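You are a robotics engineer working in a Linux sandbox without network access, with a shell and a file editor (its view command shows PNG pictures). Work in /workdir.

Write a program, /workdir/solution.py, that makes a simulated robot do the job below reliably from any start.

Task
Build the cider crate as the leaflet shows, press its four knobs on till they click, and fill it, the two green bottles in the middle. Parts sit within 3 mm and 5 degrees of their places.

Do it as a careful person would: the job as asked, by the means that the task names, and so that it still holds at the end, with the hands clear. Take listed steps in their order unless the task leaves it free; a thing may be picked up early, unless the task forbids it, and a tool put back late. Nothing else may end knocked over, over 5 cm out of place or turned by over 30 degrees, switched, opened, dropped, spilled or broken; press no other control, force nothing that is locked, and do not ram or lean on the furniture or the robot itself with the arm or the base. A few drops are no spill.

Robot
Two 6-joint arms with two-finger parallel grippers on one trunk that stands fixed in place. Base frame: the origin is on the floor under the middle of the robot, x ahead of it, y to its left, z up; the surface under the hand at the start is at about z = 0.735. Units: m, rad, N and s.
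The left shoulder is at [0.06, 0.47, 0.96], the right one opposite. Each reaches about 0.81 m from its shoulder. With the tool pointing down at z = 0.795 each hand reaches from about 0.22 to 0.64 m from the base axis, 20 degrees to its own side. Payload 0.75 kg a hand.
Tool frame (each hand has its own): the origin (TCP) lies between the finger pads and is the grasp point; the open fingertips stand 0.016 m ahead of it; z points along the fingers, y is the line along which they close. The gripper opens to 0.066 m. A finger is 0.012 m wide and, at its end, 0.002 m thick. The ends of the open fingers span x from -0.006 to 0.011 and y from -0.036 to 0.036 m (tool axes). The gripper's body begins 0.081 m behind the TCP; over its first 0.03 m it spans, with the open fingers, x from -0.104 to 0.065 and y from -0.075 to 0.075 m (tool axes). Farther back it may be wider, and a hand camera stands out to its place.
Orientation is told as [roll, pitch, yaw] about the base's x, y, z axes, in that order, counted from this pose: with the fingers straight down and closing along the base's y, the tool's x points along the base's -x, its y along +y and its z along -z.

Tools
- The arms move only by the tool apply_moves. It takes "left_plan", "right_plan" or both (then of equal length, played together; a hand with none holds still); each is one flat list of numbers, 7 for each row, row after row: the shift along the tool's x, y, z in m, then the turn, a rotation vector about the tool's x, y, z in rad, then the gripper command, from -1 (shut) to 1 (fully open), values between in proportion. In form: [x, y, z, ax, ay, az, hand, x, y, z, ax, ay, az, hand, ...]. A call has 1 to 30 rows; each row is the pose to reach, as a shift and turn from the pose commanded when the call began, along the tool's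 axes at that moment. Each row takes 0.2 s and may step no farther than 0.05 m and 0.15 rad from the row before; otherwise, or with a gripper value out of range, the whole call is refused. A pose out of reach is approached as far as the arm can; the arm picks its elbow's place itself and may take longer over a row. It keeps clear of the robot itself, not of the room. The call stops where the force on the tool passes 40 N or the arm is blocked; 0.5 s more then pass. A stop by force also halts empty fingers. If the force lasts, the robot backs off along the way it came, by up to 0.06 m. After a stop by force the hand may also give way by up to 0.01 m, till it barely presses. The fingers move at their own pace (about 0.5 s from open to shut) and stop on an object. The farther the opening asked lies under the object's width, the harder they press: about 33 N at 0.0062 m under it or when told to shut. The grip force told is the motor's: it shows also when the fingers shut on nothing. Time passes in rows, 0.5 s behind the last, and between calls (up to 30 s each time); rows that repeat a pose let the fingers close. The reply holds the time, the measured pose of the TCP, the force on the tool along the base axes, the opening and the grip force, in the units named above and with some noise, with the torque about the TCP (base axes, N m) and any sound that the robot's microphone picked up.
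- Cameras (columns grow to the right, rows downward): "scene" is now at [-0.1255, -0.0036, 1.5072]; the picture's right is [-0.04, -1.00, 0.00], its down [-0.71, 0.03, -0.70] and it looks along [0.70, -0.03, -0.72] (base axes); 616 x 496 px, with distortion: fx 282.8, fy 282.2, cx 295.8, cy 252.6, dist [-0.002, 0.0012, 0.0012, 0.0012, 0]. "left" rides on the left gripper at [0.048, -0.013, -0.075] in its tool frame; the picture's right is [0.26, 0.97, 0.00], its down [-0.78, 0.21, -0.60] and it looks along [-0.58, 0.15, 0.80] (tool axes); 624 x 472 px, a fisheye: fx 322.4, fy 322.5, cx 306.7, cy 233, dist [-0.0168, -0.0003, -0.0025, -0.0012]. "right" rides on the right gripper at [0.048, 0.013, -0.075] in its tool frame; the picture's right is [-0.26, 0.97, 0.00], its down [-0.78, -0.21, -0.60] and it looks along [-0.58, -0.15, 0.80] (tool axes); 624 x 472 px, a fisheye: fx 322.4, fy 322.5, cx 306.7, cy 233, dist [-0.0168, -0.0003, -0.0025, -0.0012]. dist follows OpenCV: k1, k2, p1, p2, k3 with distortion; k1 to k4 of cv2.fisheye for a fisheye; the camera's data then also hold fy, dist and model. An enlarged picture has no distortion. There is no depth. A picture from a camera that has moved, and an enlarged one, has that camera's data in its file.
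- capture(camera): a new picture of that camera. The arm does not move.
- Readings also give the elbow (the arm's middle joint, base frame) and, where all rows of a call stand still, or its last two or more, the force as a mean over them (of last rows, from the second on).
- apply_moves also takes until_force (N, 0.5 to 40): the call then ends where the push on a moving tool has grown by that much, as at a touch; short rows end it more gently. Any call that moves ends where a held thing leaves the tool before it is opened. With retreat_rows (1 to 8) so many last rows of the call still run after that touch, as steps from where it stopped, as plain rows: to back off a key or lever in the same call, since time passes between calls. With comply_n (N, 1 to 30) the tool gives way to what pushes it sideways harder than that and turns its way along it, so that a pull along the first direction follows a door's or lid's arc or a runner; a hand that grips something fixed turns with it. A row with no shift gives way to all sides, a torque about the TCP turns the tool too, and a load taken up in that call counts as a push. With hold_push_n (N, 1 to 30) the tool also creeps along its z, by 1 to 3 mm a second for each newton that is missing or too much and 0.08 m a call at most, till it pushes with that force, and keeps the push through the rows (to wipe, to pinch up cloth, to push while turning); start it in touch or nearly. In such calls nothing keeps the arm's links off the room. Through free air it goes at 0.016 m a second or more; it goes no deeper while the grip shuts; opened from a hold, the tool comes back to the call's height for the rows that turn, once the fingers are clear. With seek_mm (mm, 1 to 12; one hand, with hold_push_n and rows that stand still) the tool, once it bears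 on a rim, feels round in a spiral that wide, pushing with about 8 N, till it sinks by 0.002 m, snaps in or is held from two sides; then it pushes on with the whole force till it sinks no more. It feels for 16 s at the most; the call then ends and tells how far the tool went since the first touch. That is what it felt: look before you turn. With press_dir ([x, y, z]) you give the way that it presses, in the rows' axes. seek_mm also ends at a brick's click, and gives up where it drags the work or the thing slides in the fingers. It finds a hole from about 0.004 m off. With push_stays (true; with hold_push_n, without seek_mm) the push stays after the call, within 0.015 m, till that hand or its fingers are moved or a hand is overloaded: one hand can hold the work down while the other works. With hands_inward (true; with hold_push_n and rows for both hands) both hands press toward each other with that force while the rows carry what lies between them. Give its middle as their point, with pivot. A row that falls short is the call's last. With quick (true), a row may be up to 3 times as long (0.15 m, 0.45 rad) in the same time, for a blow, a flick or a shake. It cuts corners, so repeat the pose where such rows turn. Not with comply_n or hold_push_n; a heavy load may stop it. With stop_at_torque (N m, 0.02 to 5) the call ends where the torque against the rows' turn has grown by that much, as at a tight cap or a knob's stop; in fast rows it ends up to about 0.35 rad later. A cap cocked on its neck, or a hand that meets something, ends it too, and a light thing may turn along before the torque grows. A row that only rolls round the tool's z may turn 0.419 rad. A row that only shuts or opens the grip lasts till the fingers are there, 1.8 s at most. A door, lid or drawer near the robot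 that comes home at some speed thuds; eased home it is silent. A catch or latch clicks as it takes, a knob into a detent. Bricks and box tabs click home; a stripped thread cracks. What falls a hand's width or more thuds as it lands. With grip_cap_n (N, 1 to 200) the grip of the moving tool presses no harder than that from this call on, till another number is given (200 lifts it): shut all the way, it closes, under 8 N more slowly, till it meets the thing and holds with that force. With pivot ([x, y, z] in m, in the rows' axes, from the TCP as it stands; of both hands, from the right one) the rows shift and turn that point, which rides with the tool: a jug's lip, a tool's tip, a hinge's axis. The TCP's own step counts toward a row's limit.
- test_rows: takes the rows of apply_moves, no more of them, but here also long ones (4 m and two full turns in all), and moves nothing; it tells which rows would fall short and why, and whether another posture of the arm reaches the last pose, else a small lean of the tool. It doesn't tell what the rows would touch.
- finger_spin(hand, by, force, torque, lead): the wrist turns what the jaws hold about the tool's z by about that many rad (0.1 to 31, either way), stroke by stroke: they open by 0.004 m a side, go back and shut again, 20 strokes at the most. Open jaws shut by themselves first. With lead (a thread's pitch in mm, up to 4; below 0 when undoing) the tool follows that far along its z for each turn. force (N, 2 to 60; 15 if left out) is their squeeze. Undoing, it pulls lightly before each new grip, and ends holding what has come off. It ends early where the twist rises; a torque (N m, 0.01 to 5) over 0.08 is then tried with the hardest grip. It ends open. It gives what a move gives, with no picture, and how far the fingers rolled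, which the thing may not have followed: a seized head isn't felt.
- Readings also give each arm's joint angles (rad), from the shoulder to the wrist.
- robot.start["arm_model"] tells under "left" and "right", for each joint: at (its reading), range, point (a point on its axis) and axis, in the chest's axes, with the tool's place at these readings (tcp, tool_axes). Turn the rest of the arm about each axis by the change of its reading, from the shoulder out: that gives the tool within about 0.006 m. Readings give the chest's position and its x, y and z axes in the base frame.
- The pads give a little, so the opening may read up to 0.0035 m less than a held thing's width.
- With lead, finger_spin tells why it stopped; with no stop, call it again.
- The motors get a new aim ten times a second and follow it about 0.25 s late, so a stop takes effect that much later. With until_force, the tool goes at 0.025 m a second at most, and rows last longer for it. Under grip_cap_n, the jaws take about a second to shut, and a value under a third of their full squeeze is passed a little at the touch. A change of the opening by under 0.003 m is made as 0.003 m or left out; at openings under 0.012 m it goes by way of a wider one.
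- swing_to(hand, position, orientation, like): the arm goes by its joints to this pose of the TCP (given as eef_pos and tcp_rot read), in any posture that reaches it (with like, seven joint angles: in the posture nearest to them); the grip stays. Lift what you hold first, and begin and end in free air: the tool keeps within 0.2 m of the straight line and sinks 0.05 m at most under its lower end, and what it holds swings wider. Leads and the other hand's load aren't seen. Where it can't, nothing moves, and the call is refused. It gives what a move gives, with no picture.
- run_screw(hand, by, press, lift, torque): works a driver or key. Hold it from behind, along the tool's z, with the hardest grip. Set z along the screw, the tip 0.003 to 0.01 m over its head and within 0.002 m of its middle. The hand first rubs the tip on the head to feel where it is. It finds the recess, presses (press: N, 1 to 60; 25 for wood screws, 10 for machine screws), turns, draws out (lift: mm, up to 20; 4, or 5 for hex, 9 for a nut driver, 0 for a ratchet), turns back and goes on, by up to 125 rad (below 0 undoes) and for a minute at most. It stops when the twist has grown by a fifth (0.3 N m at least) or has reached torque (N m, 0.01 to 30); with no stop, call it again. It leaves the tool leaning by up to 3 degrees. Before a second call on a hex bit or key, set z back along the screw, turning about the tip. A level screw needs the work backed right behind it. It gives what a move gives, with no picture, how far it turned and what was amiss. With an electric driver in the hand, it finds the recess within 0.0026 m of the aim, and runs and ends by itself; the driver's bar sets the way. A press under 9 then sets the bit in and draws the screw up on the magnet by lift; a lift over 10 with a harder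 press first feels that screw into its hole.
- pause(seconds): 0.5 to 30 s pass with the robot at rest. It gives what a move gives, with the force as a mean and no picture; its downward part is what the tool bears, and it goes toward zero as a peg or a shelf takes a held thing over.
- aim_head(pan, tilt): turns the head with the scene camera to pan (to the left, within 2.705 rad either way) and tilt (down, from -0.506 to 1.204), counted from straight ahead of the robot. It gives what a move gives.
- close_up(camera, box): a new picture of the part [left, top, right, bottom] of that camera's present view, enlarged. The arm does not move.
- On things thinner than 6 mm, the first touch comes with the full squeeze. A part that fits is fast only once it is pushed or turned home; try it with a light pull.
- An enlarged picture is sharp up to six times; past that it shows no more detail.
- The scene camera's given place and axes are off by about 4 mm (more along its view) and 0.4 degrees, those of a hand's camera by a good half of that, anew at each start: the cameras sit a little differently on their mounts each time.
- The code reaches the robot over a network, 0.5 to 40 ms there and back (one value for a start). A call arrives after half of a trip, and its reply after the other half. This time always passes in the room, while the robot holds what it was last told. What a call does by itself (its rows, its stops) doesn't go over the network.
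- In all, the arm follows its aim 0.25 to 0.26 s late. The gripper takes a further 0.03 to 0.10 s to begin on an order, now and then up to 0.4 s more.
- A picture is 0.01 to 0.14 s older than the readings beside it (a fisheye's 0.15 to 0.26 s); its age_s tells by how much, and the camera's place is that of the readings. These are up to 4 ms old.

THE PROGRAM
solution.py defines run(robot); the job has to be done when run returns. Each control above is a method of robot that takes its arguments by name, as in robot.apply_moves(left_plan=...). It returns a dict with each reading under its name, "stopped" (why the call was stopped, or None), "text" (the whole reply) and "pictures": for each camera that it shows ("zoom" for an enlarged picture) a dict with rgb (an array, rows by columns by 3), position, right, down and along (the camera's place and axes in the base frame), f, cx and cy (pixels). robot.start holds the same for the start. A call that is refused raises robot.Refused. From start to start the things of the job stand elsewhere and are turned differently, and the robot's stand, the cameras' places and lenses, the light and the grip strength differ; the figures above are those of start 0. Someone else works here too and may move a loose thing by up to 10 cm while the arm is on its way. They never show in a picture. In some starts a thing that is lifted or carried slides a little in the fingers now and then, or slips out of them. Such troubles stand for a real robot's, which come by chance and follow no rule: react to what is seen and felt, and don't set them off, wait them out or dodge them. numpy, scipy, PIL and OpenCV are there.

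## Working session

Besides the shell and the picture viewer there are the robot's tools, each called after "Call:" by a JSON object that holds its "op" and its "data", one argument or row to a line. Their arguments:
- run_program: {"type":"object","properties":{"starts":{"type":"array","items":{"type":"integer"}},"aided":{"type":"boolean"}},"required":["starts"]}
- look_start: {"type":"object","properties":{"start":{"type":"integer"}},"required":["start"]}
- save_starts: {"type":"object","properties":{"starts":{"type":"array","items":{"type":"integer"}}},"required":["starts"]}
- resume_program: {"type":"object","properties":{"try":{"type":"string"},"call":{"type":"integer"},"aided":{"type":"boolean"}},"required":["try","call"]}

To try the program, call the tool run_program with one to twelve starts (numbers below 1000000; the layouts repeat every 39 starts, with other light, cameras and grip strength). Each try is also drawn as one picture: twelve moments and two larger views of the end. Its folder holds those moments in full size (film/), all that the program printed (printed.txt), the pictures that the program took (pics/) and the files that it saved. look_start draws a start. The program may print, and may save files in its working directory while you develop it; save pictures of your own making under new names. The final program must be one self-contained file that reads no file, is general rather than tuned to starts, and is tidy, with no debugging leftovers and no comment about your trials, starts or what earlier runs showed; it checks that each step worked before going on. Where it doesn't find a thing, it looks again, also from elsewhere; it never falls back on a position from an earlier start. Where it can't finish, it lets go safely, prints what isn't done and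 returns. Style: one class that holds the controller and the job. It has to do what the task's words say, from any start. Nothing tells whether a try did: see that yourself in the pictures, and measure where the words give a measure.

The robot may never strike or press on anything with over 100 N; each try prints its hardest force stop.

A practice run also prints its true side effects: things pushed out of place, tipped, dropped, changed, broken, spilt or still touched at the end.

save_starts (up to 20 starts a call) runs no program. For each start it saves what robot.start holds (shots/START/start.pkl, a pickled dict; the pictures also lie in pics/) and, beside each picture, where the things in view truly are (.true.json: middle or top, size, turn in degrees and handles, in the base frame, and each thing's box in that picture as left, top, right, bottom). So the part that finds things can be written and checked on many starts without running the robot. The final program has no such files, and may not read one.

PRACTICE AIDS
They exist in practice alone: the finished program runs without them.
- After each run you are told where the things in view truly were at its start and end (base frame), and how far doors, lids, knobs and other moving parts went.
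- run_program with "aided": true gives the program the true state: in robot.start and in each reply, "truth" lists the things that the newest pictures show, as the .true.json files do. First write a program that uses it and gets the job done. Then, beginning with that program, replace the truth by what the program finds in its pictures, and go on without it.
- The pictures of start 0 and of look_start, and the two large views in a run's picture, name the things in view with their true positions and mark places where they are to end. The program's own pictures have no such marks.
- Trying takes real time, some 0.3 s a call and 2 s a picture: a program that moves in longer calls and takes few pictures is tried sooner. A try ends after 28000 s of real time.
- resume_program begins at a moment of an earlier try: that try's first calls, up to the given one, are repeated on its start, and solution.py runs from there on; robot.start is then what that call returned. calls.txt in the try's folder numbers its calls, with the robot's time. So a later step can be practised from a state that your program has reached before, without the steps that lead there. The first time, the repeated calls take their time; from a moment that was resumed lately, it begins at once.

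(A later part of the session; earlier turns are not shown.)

```bash
cd /workdir; for n in 149 152 153 155 157 158 161 172 185 186 190; do echo "== $n"; grep -E "SIGHT|SHOVE|anew|TROUBLE" runs/039_start$n/log.txt | cut -c1-200 | head -24; done; cat dev/x3.py | head -80
```

```text
== 149
[826 1269s] SIGHT (0, 0.034, 0) -0.1
[829 1272s] SIGHT (0, -0.034, 0) 1.4
== 152
[250 438s] TROUBLE RuntimeError('a long is not where it was') 
[521 866s] TROUBLE RuntimeError('a bottle is not where it was') 
[1036 1672s] SIGHT (0, 0.034, 0) -0.4
[1039 1675s] SIGHT (0, -0.034, 0) -2.4
[1043 1683s] STRAIGHTEN SHOVE
[1079 1732s] SIGHT (0, 0.034, 0) -1.2
[1082 1735s] SIGHT (0, -0.034, 0) 2.8
[1086 1742s] STRAIGHTEN SHOVE
[1110 1778s] SIGHT (0, 0.034, 0) 0.4
[1113 1781s] SIGHT (0, -0.034, 0) 6.8
[1117 1789s] STRAIGHTEN SHOVE
[1123 1798s] TROUBLE RuntimeError('the left arm fell short') 
[1127 1803s] TROUBLE in recover RuntimeError('the left arm has no way to [0.3 0.6 1. ]')
[1131 1807s] TROUBLE in recover RuntimeError('the left arm has no way to [0.3 0.6 1. ]')
[1135 1811s] TROUBLE in recover RuntimeError('the left arm has no way to [0.3 0.6 1. ]')
[1139 1815s] TROUBLE in recover RuntimeError('the left arm has no way to [0.3 0.6 1. ]')
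[1194 1886s] SIGHT (0, 0.034, 0) 0.6
[1197 1889s] SIGHT (0, -0.034, 0) 12.0
[1200 1894s] STRAIGHTEN SHOVE
[1217 1914s] SIGHT (0, 0.034, 0) 0.4
[1220 1917s] SIGHT (0, -0.034, 0) 11.9
[1223 1922s] STRAIGHTEN SHOVE
[1247 1952s] SIGHT (0, 0.034, 0) 0.5
[1250 1955s] SIGHT (0, -0.034, 0) 12.9
== 153
[344 528s] TROUBLE RuntimeError('a long is not where it was') 
[655 981s] TROUBLE RuntimeError('a bottle is not where it was') 
[885 1283s] SIGHT (0, -0.034, 0) 0.1
[888 1286s] SIGHT (0, 0.034, 0) 1.7
[891 1289s] STRAIGHTEN SHOVE
[911 1311s] SIGHT (0, -0.034, 0) 0.2
[914 1314s] SIGHT (0, 0.034, 0) 3.9
[917 1317s] STRAIGHTEN SHOVE
[938 1339s] SIGHT (0, -0.034, 0) 0.1
[941 1342s] SIGHT (0, 0.034, 0) 4.3
[944 1346s] STRAIGHTEN SHOVE
[968 1372s] SIGHT (0, -0.034, 0) 0.1
[971 1375s] SIGHT (0, 0.034, 0) 0.2
== 155
[147 263s] TROUBLE RuntimeError('a long is not where it was') 
[767 1167s] SIGHT (0, 0.034, 0) 0.5
[773 1181s] SIGHT (0, -0.034, 0) -0.6
== 157
[371 580s] TROUBLE RuntimeError('a long is not where it was') 
[521 822s] TROUBLE RuntimeError('a knob does not click') 
[902 1326s] SIGHT (0, 0.034, 0) 0.6
[908 1338s] SIGHT (0, -0.034, 0) -1.2
== 158
[890 1298s] SIGHT (0, 0.034, 0) -3.0
[894 1306s] STRAIGHTEN SHOVE
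[899 1314s] TROUBLE RuntimeError('the left arm fell short') 
[938 1366s] SIGHT (0, 0.034, 0) -3.2
[942 1373s] STRAIGHTEN SHOVE
[947 1381s] TROUBLE RuntimeError('the left arm fell short') 
[984 1429s] SIGHT (0, 0.034, 0) 2.2
[988 1436s] STRAIGHTEN SHOVE
[993 1443s] TROUBLE RuntimeError('the left arm fell short') 
[997 1448s] TROUBLE in recover RuntimeError('the left arm has no way to [0.3 0.6 1. ]')
[1053 1518s] SIGHT (0, 0.034, 0) -2.1
[1057 1525s] STRAIGHTEN SHOVE
[1092 1572s] SIGHT (0, 0.034, 0) 2.0
[1096 1579s] STRAIGHTEN SHOVE
[1117 1604s] SIGHT (0, 0.034, 0) -0.2
[1123 1619s] SIGHT (0, -0.034, 0) -0.9
== 161
[869 1313s] SIGHT (0, 0.034, 0) 0.0
[872 1316s] SIGHT (0, -0.034, 0) -0.6
== 172
[165 279s] TROUBLE RuntimeError('the left arm was stopped: stopped in row 8 (left hand): the held thing left the tool; the commanded pose is now the measured one') 
[251 420s] TROUBLE RuntimeError('the left arm was stopped: stopped in row 7 (left hand): the held thing left the tool; the commanded pose is now the measured one') 
[322 526s] TROUBLE RuntimeError('a long does not go down') 
[448 709s] TROUBLE RuntimeError('the left arm was stopped: stopped in row 6 (left hand): the held thing left the tool; the commanded pose is now the measured one') 
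[1022 1547s] SIGHT (0, -0.034, 0) -0.4
[1025 1549s] SIGHT (0, 0.034, 0) 0.1
== 185
[84 163s] TROUBLE RuntimeError('a long is not where it was') 
[192 330s] TROUBLE RuntimeError('there is no way to bring a short to its place') 
[679 1052s] TROUBLE RuntimeError('the right arm was stopped: stopped in row 6 (right hand): the held thing left the tool; the commanded pose is now the measured one') 
[924 1374s] SIGHT (0, 0.034, 0) 1.0
[930 1388s] SIGHT (0, -0.034, 0) 1.1
== 186
[64 143s] TROUBLE RuntimeError('a long is not where it was') 
[871 1352s] SIGHT (0, -0.034, 0) 0.0
[874 1354s] SIGHT (0, 0.034, 0) 0.2
== 190
[46 113s] TROUBLE RuntimeError('the left arm was stopped: stopped in row 6 (left hand): the held thing left the tool; the commanded pose is now the measured one') 
[66 174s] TROUBLE RuntimeError('the left arm was stopped: stopped in row 5 (left hand): the held thing left the tool; the commanded pose is now the measured one') 
[752 1197s] TROUBLE RuntimeError('the left arm was stopped: stopped in row 6 (left hand): the held thing left the tool; the commanded pose is now the measured one') 
[1227 1868s] SIGHT (0, 0.034, 0) 1.7
[1231 1875s] STRAIGHTEN SHOVE
[1252 1906s] SIGHT (0, 0.034, 0) -2.6
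[1255 1910s] STRAIGHTEN SHOVE
[1274 1930s] SIGHT (0, 0.034, 0) 0.8
[1277 1933s] SIGHT (0, -0.034, 0) 1.7
[1280 1939s] STRAIGHTEN SHOVE
[1305 1974s] SIGHT (0, 0.034, 0) 1.1
[1308 1977s] SIGHT (0, -0.034, 0) 1.9
[1311 1982s] STRAIGHTEN SHOVE
[1332 2016s] SIGHT (0, 0.034, 0) 1.3
[1335 2019s] SIGHT (0, -0.034, 0) -3.2
[1338 2022s] STRAIGHTEN SHOVE
[1365 2055s] SIGHT (0, 0.034, 0) 0.5
[1368 2058s] SIGHT (0, -0.034, 0) -4.1
[1371 2062s] STRAIGHTEN SHOVE
[1410 2111s] SIGHT (0, 0.034, 0) 0.9
[1413 2114s] SIGHT (0, -0.034, 0) 1.1
RESUME = None
def run(robot):
    b=Debug(robot)
    try:
        if RESUME: b.load('/workdir/runs/'+RESUME)
        b.run()
        b.keep()
    except Exception: print(traceback.format_exc()[-700:])
    finally: b.end()
```

```bash
cd /workdir; OMP_NUM_THREADS=1 python dev/t17.py 'runs/039_*' | tail -30; cat dev/tr.py
```

```text
st 0 side 0 0.05 n 19 lean 8.0 radial -0.1+-0.9 tang*s 0.2+-0.8 rms 1.19 >2.5: 0 readings tang*s prev,last,relax [-0.   0.1 -0.1] z 2.7+-0.7
st 0 side 0.05 0.15 n 12 lean 24.0 radial 0.0+-1.0 tang*s 0.1+-1.1 rms 1.50 >2.5: 2 readings tang*s prev,last,relax [0.1 0.  0. ] z 2.4+-0.9
st 0 side 0.15 0.3 n 15 lean 35.0 radial -0.7+-0.9 tang*s 0.4+-1.3 rms 1.76 >2.5: 3 readings tang*s prev,last,relax [0.1 0.3 0.3] z 2.3+-0.9
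st 0 side 0.3 1 n 24 lean 40.0 radial -0.0+-1.6 tang*s 0.1+-1.3 rms 2.05 >2.5: 5 readings tang*s prev,last,relax [-0.   0.1  0.5] z 2.4+-1.1
st 1 side 0 0.05 n 21 lean 1.0 radial -0.2+-1.0 tang*s -0.3+-1.0 rms 1.48 >2.5: 2 readings tang*s prev,last,relax [0.2 0.2 0. ] z 3.0+-1.0
st 1 side 0.05 0.15 n 2 lean 34.0 radial 0.6+-1.0 tang*s 0.1+-0.9 rms 1.45 >2.5: 0 readings tang*s prev,last,relax [-1.3 -0.2  0.1] z 3.9+-0.3
st 1 side 0.15 0.3 n 10 lean 22.0 radial 0.0+-1.0 tang*s -0.2+-0.7 rms 1.24 >2.5: 0 readings tang*s prev,last,relax [-0.1  0.1  0.4] z 3.2+-1.1
st 1 side 0.3 1 n 16 lean 40.0 radial -0.7+-1.6 tang*s -0.1+-0.9 rms 1.91 >2.5: 5 readings tang*s prev,last,relax [ 0.4 -0.   0.2] z 3.2+-1.4
"truth of dividers and bottles in the crate's frame over an aided run"
import sys,pickle,glob,os,numpy as np
for d in sorted(glob.glob(sys.argv[1])):
    last={}; out=[]; B={}
    for f in sorted(glob.glob(d+'/truth_*.pkl')):
        T=pickle.load(open(f,'rb')); n=int(f[-8:-4]); c=[t for t in T if t['name']=='crate floor']
        if not c: continue
        c=c[0]; a=np.radians(c['yaw']); R=np.array([[np.cos(a),-np.sin(a)],[np.sin(a),np.cos(a)]])
        for t in T:
            p=1e3*np.subtract(t['centre'],c['centre']); x,y=p[:2]@R
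            if 'divider' in t['name'] and abs(abs(x)-34)<12 and abs(y)<12 and p[2]<10:
                v=(round((t['yaw']-c['yaw'])%180-90),round(p[2]+6)); k=x>0
                if k not in last or abs(v[0]-last[k][0])>1 or abs(v[1]-last[k][1])>1: out.append('%d:%s%d°%s'%(n,'AB'[int(k)],v[0],'' if abs(v[1])<2 else ' z%d'%v[1])); last[k]=v
            if 'bottle' in t['name'] and abs(x)<90 and abs(y)<50 and p[2]<55:
                k=(round(x/68),int(np.sign(y))); B[k]='(%.1f %.1f%s)'%(x-68*k[0],y-34*k[1],' t%d'%t['tilt'] if t['tilt'] else '')
    print(d[-8:],' '.join(out),'|',' '.join(B.values()))
```

```bash
cd /workdir; OMP_NUM_THREADS=1 python dev/tr.py 'runs/039_*'; dev/lg 039_start153 880 975 'xxxxx' 200 | head -120
```

```text
start149 71:B0° 102:A0° 680:A3° 748:B3° 760:B5° 760:A0° 823:B2° | (-0.6 -0.2) (-2.4 -0.2) (-0.6 -0.0) (-0.4 -0.0) (-0.6 0.2)
start152 111:A0° 144:B0° 691:B-2° 895:B-5° 991:B-3° 1062:B4° 1062:A-2° 1106:B-4° 1106:A0° | (-0.4 -1.8) (1.4 -0.2) (-0.4 -0.2) (1.4 -1.0) (1.6 1.0)
start153 117:A0° 147:B0° 814:B2° 908:B-3° | (-1.4 0.8) (0.4 0.2) (-0.6 1.0) (1.4 -1.2) (0.6 -1.0)
start155 113:B-1° 142:A0° | (0.0 -1.0) (0.0 0.0) (2.0 -1.0) (2.0 0.0) (1.0 1.0)
start156 118:A0° 151:B0° | 
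start157 115:B-1° 146:A-1° 823:A1° | (2.0 1.0) (0.0 0.0) (1.0 0.0) (-1.0 0.0) (3.0 2.0)
start158 112:B0° 142:A0° 699:A-2° 960:A2° 1009:A-8° 1076:A2° 1113:A0° | (-0.3 0.6) (-0.8 -0.4) (2.8 0.1) (-0.8 -0.0) (0.9 -0.6)
start161 88:B0° 119:A0° | (-1.2 0.2) (-0.4 -0.4) (-1.1 0.1) (0.7 1.3) (0.3 0.3)
start172 119:A0° 153:B0° | (1.1 0.6) (-0.1 -0.6) (-1.2 -0.0) (-0.8 1.3) (-1.2 -0.4) (-0.8 -1.0)
start185 126:A0° 155:B0° | (-1.0 0.0) (0.0 -2.0) (1.0 -1.0) (0.0 0.0) (-1.0 -1.0)
start186 130:A0° 161:B-1° | (0.1 0.6) (0.9 -0.6) (-0.1 -2.0) (1.3 -1.6) (0.3 -2.0)
start190 153:B-2° 226:A-1° 1117:B2° 1248:A4° 1248:B-3° 1271:A-4° 1271:B1° 1362:A3° | (-0.6 -0.8) (-0.6 -1.0) (0.6 0.2) (0.6 -1.0) (0.6 -1.2)
[881 1277s] r 28 rows z 304.6 miss [0.5 0. -0.5] [-1.4 -4.9 -5.9] F [-4.4 2.8 -5.] open 42.2
[883 1283s] l 22 rows z 248.7 miss [-0.4 -0.3 -0.9] [-1.3 2.9 -1.4] F [-7.9 10.7 -0.8] open 55.8
[885 1283s] look l hand [-1.2 -1.3 -0.9] [2.6 0.4 2.] 19/45 0.33 all 2671/3303
[885 1283s] crate [-0.1 -0.1 0.] [0. -0. -1.1] sd [0.1 0.1 0.] 1374/1707 0.78
[885 1283s] divider [-0.1 -0.1 0.] [0. -0.2 -0.7] sd [0.5 0.4 0.3] 17/23 0.72
[885 1283s] SIGHT (0, -0.034, 0) 0.1
[886 1286s] l 6 rows z 228.8 miss [0.7 -0.2 0.6] [-0.3 -1.7 4.1] F [1.3 -2.1 4.2] open 55.8
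[888 1286s] look l hand [-0.4 0.4 1.5] [1.6 -2.6 -0.5] 45/56 0.77 all 3343/3892
[888 1286s] crate [0. -0.1 0.] [-0. -0. 0.3] sd [0.1 0. 0.] 1728/2023 0.84
[888 1286s] divider [-0.1 -0.1 0.] [-0. -0.2 30.1] sd [0.5 0.3 0.3] 17/18 0.94
[888 1286s] SIGHT (0, 0.034, 0) 1.7
[889 1289s] l 8 rows z 231.4 miss [-1.2 1.6 0.8] [1. -5.8 -1.2] F [-10. 12. -4.4] open 55.8
[891 1289s] look l hand [0.3 -1.1 -1.1] [0.4 1.8 -1.6] 43/58 0.68 all 2623/3265
[891 1289s] crate [-0. 0.1 0.] [0. -0. 0.1] sd [0.1 0.1 0.] 1327/1658 0.76
[891 1289s] bottle [0. 0.1 -0.1] [0.7 -0.2 0.3] sd [0.4 0.5 0.3] 96/109 0.80
[891 1289s] STRAIGHTEN SHOVE
[892 1291s] l 1 rows z 206.2 miss [-0.9 0.4 -2.3] [1.6 3.9 -1.5] F [1.1 -1.5 4.4] open 41.8
[893 1292s] l 1 rows z 183.1 miss [0.3 -0.4 -0.4] [0.9 1.7 1.2] F [0.8 -2.7 4.3] open 41.8
[894 1293s] l 1 rows z 176.2 miss [0.6 -0.4 -0.3] [1.2 1.5 1.9] F [1.7 -2.5 5.] open 41.8
[894 1293s] lower 3 calls, ends [0.6 -0.4 -0.3] [1.2 1.5 1.9]
[896 1295s] l 1 rows z 187.9 miss [0.1 -0.7 1.] [0.2 1.9 -2.4] F [-11.3 11.6 -6.6] open 25.9
[896 1295s] lower 1 calls, ends [-0.2 -0.8 12.] [-0.4 2.4 -93.1]
[897 1296s] l 1 rows z 184.9 miss [-0.1 -2.1 1.] [-3.5 -1.6 -0.8] F [-10.3 12. -6.] open 25.9
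[898 1298s] l 1 rows z 184.5 miss [1. -0.9 0.5] [-0.8 -5. 2.5] F [-4.5 4.6 -4.5] open 25.9
[899 1299s] l 1 rows z 184.2 miss [0.5 1.6 0.2] [0. 0.8 -7.1] F [-4.7 5.3 -4.3] open 25.9
[900 1300s] l 1 rows z 183.8 miss [1.5 -1. -0.1] [-6.9 -2.3 2.3] F [-4.2 4.2 -3.8] open 25.9
[901 1301s] l 1 rows z 184.5 miss [-0.7 1.1 0.5] [7. 6.7 1.8] F [-12.5 13. -6.6] open 25.9
[901 1301s] lower 5 calls, ends [-2. 2.1 8.6] [5.2 8.6 -147.2]
[902 1302s] l 1 rows z 184.3 miss [-0. 1.1 -2.3] [1.8 1.9 -4.5] F [-8. 9.6 -5.6] open 25.9
[903 1303s] l 1 rows z 184.4 miss [-0.1 0.5 2.1] [1.3 -1.5 3.3] F [-10.4 11.4 -4.8] open 25.9
[904 1304s] l 1 rows z 179.5 miss [0.1 -0.1 0.2] [1.6 -1.5 1.3] F [-10.5 11.3 -5.2] open 25.9
[904 1304s] lower 3 calls, ends [0.4 0.2 3.6] [21.1 15.3 -10.5]
[906 1307s] l 5 rows z 235.2 miss [-1.3 -0. -0.2] [-1.7 -1.2 -5.5] F [-0.1 -0.8 -6.8] open 41.9
[908 1307s] look l hand [-0.2 -0.3 0.] [0.8 1. 0.7] 37/65 0.54 all 2670/3267
[908 1307s] crate [0. -0.1 0.] [-0. -0. -0.2] sd [0.1 0. 0.] 1327/1617 0.75
[908 1307s] bottle [-1.2 1.3 0.2] [1.6 0.1 -1.4] sd [0.4 0.5 0.3] 99/130 0.67
[908 1307s] INSPECT bottle 0.62 [1.4 1.2 0.1] [0. -0.1 -0.1]
[909 1311s] l 9 rows z 248.6 miss [-0.3 0.4 -1.] [5. 6. 3.5] F [7.4 -9.7 -0.5] open 41.9
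[911 1311s] look l hand [-0.7 0.4 0.8] [1.7 -0.5 -0.6] 25/44 0.52 all 2627/3271
[911 1311s] crate [-0. 0.1 0.] [0. -0. -0.2] sd [0.1 0.1 0.] 1349/1692 0.77
[911 1311s] divider [-0.1 0.1 0.] [0. -0.2 0.7] sd [0.5 0.3 0.3] 17/24 0.72
[911 1311s] SIGHT (0, -0.034, 0) 0.2
[912 1314s] l 6 rows z 228.8 miss [0.7 -0. 0.4] [3.8 -6.8 3.1] F [2. -2. 4.8] open 41.9
[914 1314s] look l hand [-0.4 0. 0.5] [-1.8 -3.5 0.1] 40/58 0.67 all 3206/3765
[914 1314s] crate [0. -0.1 0.] [0. -0. 0.2] sd [0.1 0. 0.] 1649/1957 0.83
[914 1314s] divider [0.1 -0.1 0.] [-0. 0.1 38.6] sd [0.5 0.4 0.3] 7/18 0.52
[914 1314s] SIGHT (0, 0.034, 0) 3.9
[915 1317s] l 8 rows z 234.3 miss [1.4 -3.5 3.7] [-11.7 -4.1 -0.8] F [-9.4 12.2 -4.2] open 56.0
[917 1317s] look l hand [0.3 -1.1 -1.2] [1.6 1.8 -0.9] 42/61 0.65 all 2643/3278
[917 1317s] crate [-0. 0.1 0.] [0. -0. -0.1] sd [0.1 0. 0.] 1338/1663 0.75
[917 1317s] bottle [-0.1 0.1 0.1] [0.9 0.2 -0.6] sd [0.4 0.5 0.3] 87/109 0.72
[917 1317s] STRAIGHTEN SHOVE
[918 1319s] l 1 rows z 206.7 miss [-1.3 0.1 -2.] [3.7 2.7 -5.2] F [1.5 -2.7 4.] open 41.9
[919 1320s] l 1 rows z 182.7 miss [-0.6 0.8 -1.] [-0.8 -1.6 4.4] F [-2.1 1.2 1.9] open 41.9
[920 1321s] l 1 rows z 179.2 miss [0.1 0.6 2.4] [0.7 -0.5 2.3] F [1.2 -2. 3.9] open 41.9
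[920 1321s] lower 3 calls, ends [0.1 0.6 2.4] [0.7 -0.5 2.3]
[922 1323s] l 1 rows z 185.4 miss [0.3 0.6 -4.] [3.3 5. -0.9] F [-12.1 12.2 -6.4] open 26.1
[922 1323s] lower 1 calls, ends [-0.5 1.2 7.] [3.1 5.1 -33.2]
[923 1324s] l 1 rows z 183.6 miss [-1.3 0.9 -2.8] [6.4 9.6 -9.2] F [-9.9 11.1 -4.7] open 26.1
[924 1325s] l 1 rows z 184.5 miss [0.4 0.4 -1.9] [-2.7 0.3 -0.2] F [-9.9 10.1 -6.2] open 26.1
[924 1325s] lower 2 calls, ends [0.3 -0.1 6.1] [-2.9 0.4 -50.1]
[925 1326s] l 1 rows z 188.5 miss [0.4 1.3 -0.7] [2.3 3.2 1.1] F [-10.4 12. -7.] open 26.1
[926 1328s] l 1 rows z 187.1 miss [0.4 0.3 2.4] [-2. -2.4 4.4] F [-8.6 11.1 -4.8] open 26.1
[927 1329s] l 1 rows z 181.7 miss [0.2 -1. 0.] [-2.3 -3. -0.5] F [-6.7 8. -2.4] open 26.1
[928 1330s] l 1 rows z 181.5 miss [0.7 -0.9 -0.3] [-4.7 -5.4 -1.8] F [3.7 -3.7 -1.] open 26.1
[929 1331s] l 1 rows z 181.5 miss [0.8 0.3 -0.] [0. -1.1 3.] F [-1.7 1.4 -4.] open 26.1
[930 1332s] l 1 rows z 181.5 miss [-0.6 1.5 -0.] [6.2 4.7 -0.5] F [-11.4 12.3 -6.4] open 26.1
[931 1333s] l 1 rows z 181.3 miss [-0.6 -0.7 -0.2] [0.5 -0.8 -1.] F [-3.7 5. -3.7] open 26.1
[931 1333s] lower 7 calls, ends [-0.4 -0.6 2.9] [13.7 11.1 -9.2]
[933 1336s] l 5 rows z 234.8 miss [-0.6 0.5 -0.9] [2.5 3.3 0.5] F [0.1 0.2 -6.] open 42.1
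[935 1336s] look l hand [-0.1 -0.3 0.2] [0.3 0.5 0.6] 37/65 0.50 all 2670/3318 REFUTED ['divider 12/42 0.28']
[935 1336s] crate [0. -0.1 0.] [-0. -0. 0.] sd [0.1 0. 0.] 1320/1639 0.71
[935 1336s] bottle [0.4 -1.1 0.2] [1.2 0.5 1.2] sd [0.4 0.5 0.3] 107/134 0.75
[935 1336s] INSPECT bottle 0.38 [-1. -0.5 0.2] [0. -0.1 0.1]
[936 1339s] l 9 rows z 250.6 miss [0.4 0.8 1.] [-7.4 -2.5 1.7] F [7.1 -8.7 -1.] open 42.1
[938 1339s] look l hand [-0.1 0.3 0.6] [2.4 3.2 0.2] 27/47 0.53 all 2768/3335
[938 1339s] crate [0. -0. 0.] [-0. -0. -0.1] sd [0.1 0.1 0.] 1420/1723 0.82
[938 1339s] divider [0. -0. -0.] [0. 0. -1.2] sd [0.5 0.3 0.3] 19/27 0.73
[938 1339s] SIGHT (0, -0.034, 0) 0.1
[939 1342s] l 6 rows z 230.8 miss [0.7 -0. 2.5] [-6.4 -6.2 1.7] F [1.6 -2.2 4.2] open 42.1
[941 1342s] look l hand [-0.8 0.1 0.9] [-1.5 -5.9 0.] 40/60 0.66 all 3301/3838
[941 1342s] crate [-0. 0. 0.] [0. -0. 0.2] sd [0.1 0. 0.] 1703/1993 0.84
[941 1342s] divider [-0. 0. 0.] [0. -0.1 7.7] sd [0.5 0.4 0.3] 4/13 0.48
[941 1342s] SIGHT (0, 0.034, 0) 4.3
[942 1346s] l 8 rows z 228.1 miss [-1.9 -1.2 -2.6] [5.2 4.8 -3.9] F [-11.1 12. -4.5] open 56.2
[944 1346s] look l hand [0. -0.8 -1.4] [1.5 1.3 0.4] 44/60 0.67 all 2650/3269
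[944 1346s] crate [-0. 0.1 0.] [0. -0. 0.] sd [0.1 0. 0.] 1340/1659 0.78
[944 1346s] bottle [0. 0.1 0.1] [0. -0.2 0.1] sd [0.4 0.5 0.3] 93/110 0.79
[944 1346s] STRAIGHTEN SHOVE
[945 1347s] l 1 rows z 208.5 miss [0.9 -0.1 -0.3] [-2.4 -0.2 -1.] F [4. -5.5 4.1] open 42.1
[946 1348s] l 1 rows z 188.2 miss [1. 0.1 4.4] [-5.3 -5.7 1.8] F [0.9 -1.5 4.1] open 42.1
[947 1350s] l 1 rows z 173.4 miss [0.4 0.5 -3.4] [6.5 4.6 -2.8] F [-6.6 7.3 0.2] open 42.1
[947 1350s] lower 3 calls, ends [0.4 0.6 -3.4] [6.5 4.6 -2.8]
[949 1352s] l 1 rows z 184.1 miss [-0.1 -0.4 -0.] [4.3 2.1 -3.] F [-10.5 11.4 -7.6] open 26.1
[949 1352s] lower 1 calls, ends [-0.7 0.1 11.] [2.9 3.7 -146.6]
[950 1353s] l 1 rows z 181.7 miss [-0.9 -1.7 0.6] [0.5 3.9 -2.8] F [-11.1 11.9 -4.4] open 26.1
[951 1354s] l 1 rows z 181.8 miss [-0.8 0. 0.7] [4.8 -0.5 -0.4] F [-6.4 6.5 -4.1] open 26.1
[952 1355s] l 1 rows z 181.5 miss [0.4 -0.7 0.4] [-1.1 -0.8 -0.7] F [-7.2 7.4 -3.2] open 26.1
[953 1356s] l 1 rows z 181.6 miss [0. 0.5 0.5] [-0.6 3.6 5.4] F [-8.9 8.9 -4.2] open 26.1
[954 1357s] l 1 rows z 181.4 miss [0.1 -0.4 0.3] [-1. -1.6 -4.7] F [-6.4 6.7 -3.1] open 26.1
[954 1357s] lower 5 calls, ends [-0.2 -0.8 8.3] [-3.4 1. -217.1]
[955 1359s] l 1 rows z 182.6 miss [-0.1 0. -1.] [0.4 -2.8 -0.6] F [-10.2 10. -5.6] open 26.1
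[956 1360s] l 1 rows z 181.0 miss [0.4 -0.4 1.5] [-2.4 -3.4 0.3] F [-5.9 8.8 -2.8] open 26.1
[957 1361s] l 1 rows z 177.4 miss [1. -0.7 0.8] [-5.9 -6.6 4.3] F [-3.2 4.7 -1.9] open 25.9
[958 1362s] l 1 rows z 176.4 miss [0.8 -0.3 -1.] [-3.3 -2.8 -2.] F [3.1 -3.7 -1.6] open 25.9
[959 1363s] l 1 rows z 176.2 miss [0.3 -0.3 -0.3] [-0.8 -2.4 -1.4] F [0.8 -0.6 -2.8] open 25.9
[960 1364s] l 1 rows z 176.3 miss [-1.6 0.4 0.] [3.9 8.4 -2.3] F [-3.6 3.9 -3.5] open 25.9
[961 1366s] l 1 rows z 176.2 miss [-1.3 -0. 0.1] [1.6 3.5 2.] F [-4.9 5.8 -3.] open 25.9
[961 1366s] lower 7 calls, ends [-1.8 0.4 3.3] [24.4 24.3 -12.6]
[963 1368s] l 5 rows z 225.2 miss [-0.7 1. -4.8] [6.9 5.8 0.1] F [0.5 -0.5 -6.5] open 41.9
[965 1368s] look l hand [0.2 -0.3 0.2] [0. 0.4 -0.2] 35/66 0.51 all 2616/3249 REFUTED ['divider 13/46 0.28']
[965 1368s] crate [-0. -0.1 0.] [-0. -0. -0.1] sd [0.1 0. 0.] 1299/1605 0.71
[965 1368s] bottle [-1.1 0.7 0.2] [0.5 -0.8 -0.1] sd [0.4 0.5 0.3] 101/131 0.70
[965 1368s] INSPECT bottle 0.46 [0.8 1.1 0.2] [-0. -0. 0.]
[966 1372s] l 10 rows z 250.0 miss [0.5 -0. 0.4] [-0.5 2.7 -3.2] F [9.9 -12.5 1.3] open 41.9
[968 1372s] look l hand [-0.1 0.1 0.8] [1.9 2.4 -0.8] 22/46 0.45 all 2683/3260
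[968 1372s] crate [0. -0.1 0.] [-0. -0. -0.1] sd [0.1 0.1 0.] 1382/1684 0.80
[968 1372s] divider [0. -0.1 0.] [0. -0. -0.8] sd [0.5 0.4 0.3] 16/23 0.70
[968 1372s] SIGHT (0, -0.034, 0) 0.1
[969 1375s] l 6 rows z 230.5 miss [-0.1 0.2 2.2] [-1.3 -7.8 3.6] F [0.9 -1.8 5.1] open 41.9
```

```bash
cd /workdir; ls runs/039_start152 | grep -E "look_(10|11|12)" | tr '\n' ' '; cat dev/ev4.py | head -60; cat dev/relook.py | head -50; sed -n 1,136p src/p4_kit.py
```

```text
look_1006.jpg look_1006.pkl look_1031.jpg look_1031.pkl look_1036.jpg look_1036.pkl look_1039.jpg look_1039.pkl look_1043.jpg look_1043.pkl look_1062.jpg look_1062.pkl look_1075.jpg look_1075.pkl look_1079.jpg look_1079.pkl look_1082.jpg look_1082.pkl look_1086.jpg look_1086.pkl look_1106.jpg look_1106.pkl look_1110.jpg look_1110.pkl look_1113.jpg look_1113.pkl look_1117.jpg look_1117.pkl look_1152.jpg look_1152.pkl look_1160.jpg look_1160.pkl look_1162.jpg look_1162.pkl look_1171.jpg look_1171.pkl look_1191.jpg look_1191.pkl look_1194.jpg look_1194.pkl look_1197.jpg look_1197.pkl look_1200.jpg look_1200.pkl look_1214.jpg look_1214.pkl look_1217.jpg look_1217.pkl look_1220.jpg look_1220.pkl look_1223.jpg look_1223.pkl look_1244.jpg look_1244.pkl look_1247.jpg look_1247.pkl look_1250.jpg look_1250.pkl look_1253.jpg look_1253.pkl look_1267.jpg look_1267.pkl look_1270.jpg look_1270.pkl look_1273.jpg look_1273.pkl look_1276.jpg look_1276.pkl look_1290.jpg look_1290.pkl look_1293.jpg look_1293.pkl look_1296.jpg look_1296.pkl look_1299.jpg look_1299.pkl "yaw of the dividers in the inspections of bottles, against the truth"
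from relook import *
import multiprocessing as mp,time
def one(a):
    d,n=a; b=Re(f'{d}/look_{n:04d}.pkl'); fit=b.go()
    try: T=pickle.load(open(d+'/truth_%04d.pkl'%n,'rb'))
    except Exception: return None
    c=[t for t in T if t['name']=='crate floor']; out=[]
    if not c: return None
    for t in [t for t in b.all_of('divider') if t.site]:
        tt=[x for x in T if 'divider' in x['name'] and np.hypot(*(np.array(x['centre'][:2])-t.pose[:2,3]))<.015]
        if not tt: continue
        true=(tt[0]['yaw']-c[0]['yaw'])%180-90
        y0=np.degrees(wrap(yaw_of(t.seat)-np.pi/2,np.pi))
        t0=time.time(); r=fit_poses(fit.views,[t],[belief(t,np.array(SP))],RE)
        y=np.degrees(wrap(yaw_of(inverse(b.crate.pose)@t.pose)-np.pi/2,np.pi))
        out.append((true,y0,y,np.degrees(np.sqrt(r.scatter[id(t)][5,5])),np.trace(r.found[id(t)]),np.trace(r.expected[id(t)]),sum(bool(x.site) for x in b.all_of('bottle')),time.time()-t0))
    return d,n,out
SP=(0.0003,0.0004,0.0002,0.003,0.003,0.05); RE=(14,)
if __name__=='__main__':
    np.set_printoptions(precision=1,suppress=True,linewidth=200); C=[]
    for d in sorted(sum([glob.glob(a) for a in sys.argv[1:]],[])):
        C+=[(d,int(re.search(r'\[(\d+)',l)[1])) for l in open(d+'/log.txt') if 'INSPECT bottle' in l and 'nan' not in l]
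    with mp.Pool(2) as p: R=[r for r in p.map(one,C) if r]
    pickle.dump(R,open('/tmp/ev4.pkl','wb'))
    E=np.array([o for r in R for o in r[2]]); e=E[:,2]-E[:,0]
    for k in range(6):
        m=E[:,6]==k; print(k,m.sum(),'err rms %.2f max %.1f'%(np.sqrt((e[m]**2).mean()),abs(e[m]).max()),'prior rms %.2f'%np.sqrt(((E[m,1]-E[m,0])**2).mean()),'sd',E[m,3].mean().round(2),'found',E[m,4:6].mean(0),E[m,7].mean().round(2))
    for d,n,out in R:
        for o in out:
            if abs(o[0])>2.5 or abs(o[2]-o[0])>2: print(d[-3:],n,np.array(o[:7]))
"replay saved looks"
import sys,pickle,glob,re; sys.path[:0]=['/workdir/dev']
import sol; from sol import *
import viz
S=Record(**vars(sol))
class Re(CrateBuilder):
    def __init__(s,f):
        before,s.pics=pickle.load(open(f,'rb')); s.things,s.arms,s.head,s.crate,name,s.beliefs=pickle.loads(before); s.arm=s.arms[name]
        for t in s.things: t.shape=SHAPES[t.glass or t.kind]
    def hand_view(s,arm): return s.view(s.pics[0],arm.hand,arm.mount)
    def scene_view(s,p): return s.view(s.pics[1],s.head,pose())
    def go(s): s.fit=s.look(s.arm,s.beliefs,[s.crate] if len(s.pics)>1 else ()); return s.fit
    def draw(s,f): viz.tile([viz.overlay(S,v,s.parts()+[s.arm.hand],1) for v in s.fit.views],f,2)
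def placed(run): return [f'{run}/look_{int(re.match(r".(\d+)",l)[1]):04d}.pkl' for l in open(run+'/log.txt') if 'PLACED' in l]
if __name__=='__main__':
  F=placed('/workdir/runs/019_start5')+placed('/workdir/runs/019_start1')[2:]
  for sol.DARK,sol.DEEP in eval(sys.argv[1]):
    R=[]
    for f in F:
        b=Re(f); t=b.beliefs[0].body; e=b.beliefs[0].expected; r=b.go(); d=twist(inverse(e)@inverse(b.crate.pose)@t.pose)
        R.append((agreement(r,t),agreement(r,b.crate),np.trace(r.found[id(b.crate)]),1e3*length(d[:3])))
    R=np.array(R); print(sol.DARK,sol.DEEP,'mean',R.mean(0).round(2),'min',R.min(0).round(2)[:2],'max',R.max(0).round(1)[3],flush=True)


# ---------------------------------------------------------------- the kit and its leaflet

def part(count, width=0.0, weight=0.0, top=0.0, grip=0.0, offsets=(0,), leans=(0,), room=(0, 0)):
    """How many there are, and how to handle one.

    width: where it is gripped; weight: in N; top: its height; grip: the height that the
    fingertips reach down to; offsets along it and leans (degrees): the grips to choose from;
    room: half length and width of the patch that the hand needs round it.
    """
    return Record(**locals())


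SLAT_LEANS = (0, 10, 20, 30, 40)
KIT = {
    "leaflet": part(1),
    "rack": part(1),
    "crate": part(1, 0.006, 2.8, BOARD_TOP, 0.044, (0, -0.018, -0.03), (0, 12, 24, 35, 42, 48, 54)),
    "divider": part(2, 0.006, 0.2, DIVIDER_HEIGHT, 0.036, (-0.022, 0.022, -0.036, 0.036),
                    (0, 12, 24, 36), (0.07, 0.05)),
    "short": part(4, SLAT_WIDTH, 0.2, SLAT_HEIGHT, 0.004, (0, -0.03, 0.03, -0.042, 0.042),
                  SLAT_LEANS, (0.03, 0.06)),
    "long": part(4, SLAT_WIDTH, 0.3, SLAT_HEIGHT, 0.004, (0, -0.03, 0.03, -0.064, 0.064),
                 SLAT_LEANS, (0.03, 0.06)),
    "knob": part(4, 2 * KNOB_RADIUS, 0.1, KNOB_HEIGHT, 0.005, (0,), (0, 12, 24, 34, 42), (0.04, 0.04)),
    "bottle": part(6, 0.028, 3.9, BOTTLE_HEIGHT, 0.145, (0,), (0, 10, 20, 30, 38, 45, 52), (0.04, 0.04)),
}
FINGER_ROOM = 0.014                     # how much wider than a thing the fingers open round it
ELBOW_ROOM = 0.16                       # a bottle that is nearer to a thing may be in the hand's way
HOVER = 0.016                           # how high a thing waits above where it will first touch
WALL_TOP = FLOOR_TOP + 4 * SLAT_HEIGHT

# The leaflet's steps: kind, the height it rests at, the heights at which it meets its guides,
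# and its places (x, y, yaw) in the crate.
SHORT_SIDES = [(x, 0, np.pi / 2) for x in (-POST_X, POST_X)]
LONG_SIDES = [(0, y, 0) for y in (-POST_Y, POST_Y)]
STEPS = [
    ("divider", FLOOR_TOP, (BOARD_TOP, BOARD_TOP - 0.03), [(x, 0, np.pi / 2) for x in (-SLOT_X, SLOT_X)]),
    ("short", FLOOR_TOP, (POST_TOP,), SHORT_SIDES),
    ("long", FLOOR_TOP + SLAT_HEIGHT, (POST_TOP,), LONG_SIDES),
    ("short", FLOOR_TOP + 2 * SLAT_HEIGHT, (POST_TOP,), SHORT_SIDES),
    ("long", FLOOR_TOP + 3 * SLAT_HEIGHT, (POST_TOP,), LONG_SIDES),
    ("knob", WALL_TOP, (POST_TOP,), list(product((-POST_X, POST_X), (-POST_Y, POST_Y), (0,)))),
    ("bottle", FLOOR_TOP, (WALL_TOP,), list(product((-CELL_X, 0, CELL_X), (-CELL_Y, CELL_Y), (0,)))),
]
SITES = [Record(step=step, kind=kind, pose=upright(x, y, level, yaw), name=(step, x, y),
                entries=[rim - level for rim in rims],
                glass=("brown" if x else "green") if kind == "bottle" else None)
         for step, (kind, level, rims, places) in enumerate(STEPS) for x, y, yaw in places]

# What it costs, in the units of strain, to handle a thing once more.
HANDLING = {"crate": 4.0, "short": 2.0, "long": 2.0, "knob": 2.0, "bottle": 3.0}
HOPELESS = 100.0
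HEAVY = 2.0                             # N


def grips_for(kind):
    """The tool poses, in a thing's own frame, at which it may be held, and what each costs."""
    spec = KIT[kind]
    offset, lean = (grid.ravel() for grid in np.meshgrid(spec.offsets, np.radians(spec.leans)))
    tips = np.column_stack([offset, 0 * offset, spec.grip + 0.005 * np.sin(lean)])
    tools = tool_at(tips, 0.0, lean) @ pose((-0.0035, 0, -0.016))
    tools[:, 0, 3] += 0.011 * np.sin(lean)
    return tools, (10 + 15 * spec.weight) * np.abs(offset) + 1.5 * lean ** 2


def turns_of(kind):
    """The turns about its upright axis that leave a thing looking the same."""
    count = 24 if kind in ROUND else 2
    return upright(0, 0, 0, np.linspace(0, 2 * np.pi, count, endpoint=False))


def all_grips(kind):
    """The tool poses for every turn (rows) and grip (columns) of a thing, and the grips' costs."""
    grips, costs = grips_for(kind)
    return turns_of(kind)[:, None] @ grips, costs


def room_in_crate(kind, where, step):
    """For all grips on a thing in the crate, the cost of the hand's want of room at that step."""
    frame = upright(0.5, 0, TABLE)
    built = [body_of(SHAPES[site.glass or site.kind], frame @ site.pose) for site in SITES if site.step < step]
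    hand = hand_skin(round(1000 * (KIT[kind].width + FINGER_ROOM)))
    maps = height_maps([body_of(SHAPES["crate"], frame), *built])
    return crowding(maps, carry(frame @ where @ all_grips(kind)[0], hand))


def rough_effort(arm, kind, places, room, rise, tops=None):
    """The cost of holding a thing above many places (rows) in each grip, by reach and by tall things."""
    grips, costs = all_grips(kind)
    usable = np.isfinite(costs + room) & np.ones(grips.shape[:2], bool)
    tools = raised(places, rise)[:, None] @ grips[usable]
    costs = (np.broadcast_to(costs + room, usable.shape)[usable] + stretch(arm, tools, KIT[kind].weight) +
             (np.maximum(0.34 - length(wrist_of(arm, tools)), 0) / 0.05) ** 2)
    if tops is not None:
        palms = carry(tools, [(-0.02, 0, -0.1)])[..., 0, :]
        low = (tops < palms[..., 2].min(initial=np.inf) - rise - 0.04).astype(np.uint8)
        costs[CELL * read_map(cv2.distanceTransform(low, cv2.DIST_L2, 5), palms) < 0.095] = np.inf
    result = np.full((len(places), *usable.shape), np.inf)
    result[:, usable] = costs
    return result.min(1)


def alike(a, b, distance):
    """Whether two poses of the crate are much the same, either way round."""
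    return length((a - b)[:3, 3]) < distance and abs(wrap(yaw_of(a) - yaw_of(b), np.pi)) < 9 * distance


def footprint(form, frames, half=None):
    """Middles, axes and half sizes of a shape's outline on the table, or of a patch round it."""
    half = (form.high - form.low)[:2] / 2 if half is None else np.array(half)
    return carry(frames, [form.middle])[..., 0, :2], frames[..., :2, :2], half + 0.006


def overlap(many, one):
    (middles, axes, half), (middle, other_axes, other_half) = many, one
    gap, mixed = middles - middle, np.abs(axes.swapaxes(-1, -2) @ other_axes)
    return ((np.abs(np.einsum("...i,...ij->...j", gap, axes)) < half + mixed @ other_half).all(-1) &
            (np.abs(gap @ other_axes) < other_half + half @ mixed).all(-1))


def in_the_way(thing, frames, other):
    """At which of the frames a thing would overlap another, or leave no room to grip either."""
    mine = footprint(thing.shape, frames), footprint(thing.shape, frames, KIT[thing.kind].room)
    theirs = footprint(other.shape, other.pose), footprint(other.shape, other.pose, KIT[other.kind].room)
    return overlap(mine[0], theirs[0]) | overlap(mine[1], theirs[0]) | overlap(mine[0], theirs[1])


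def spots_on(table, form, spacing, headings):
    """A grid of poses at which a shape stands wholly on the table, and its middle well inside."""
    grid = np.meshgrid(np.arange(0.24, 0.6, spacing), np.arange(-0.7, 0.7, spacing),
                       np.arange(headings) * np.pi / headings)
    frames = upright(grid[0].ravel(), grid[1].ravel(), TABLE, grid[2].ravel())
    corners = carry(frames, np.where(CORNERS, form.high, form.low))
    return frames[(read_map(table, corners).min(-1) > 0.004) & (read_map(table, frames[:, :3, 3]) > 0.04)]
```

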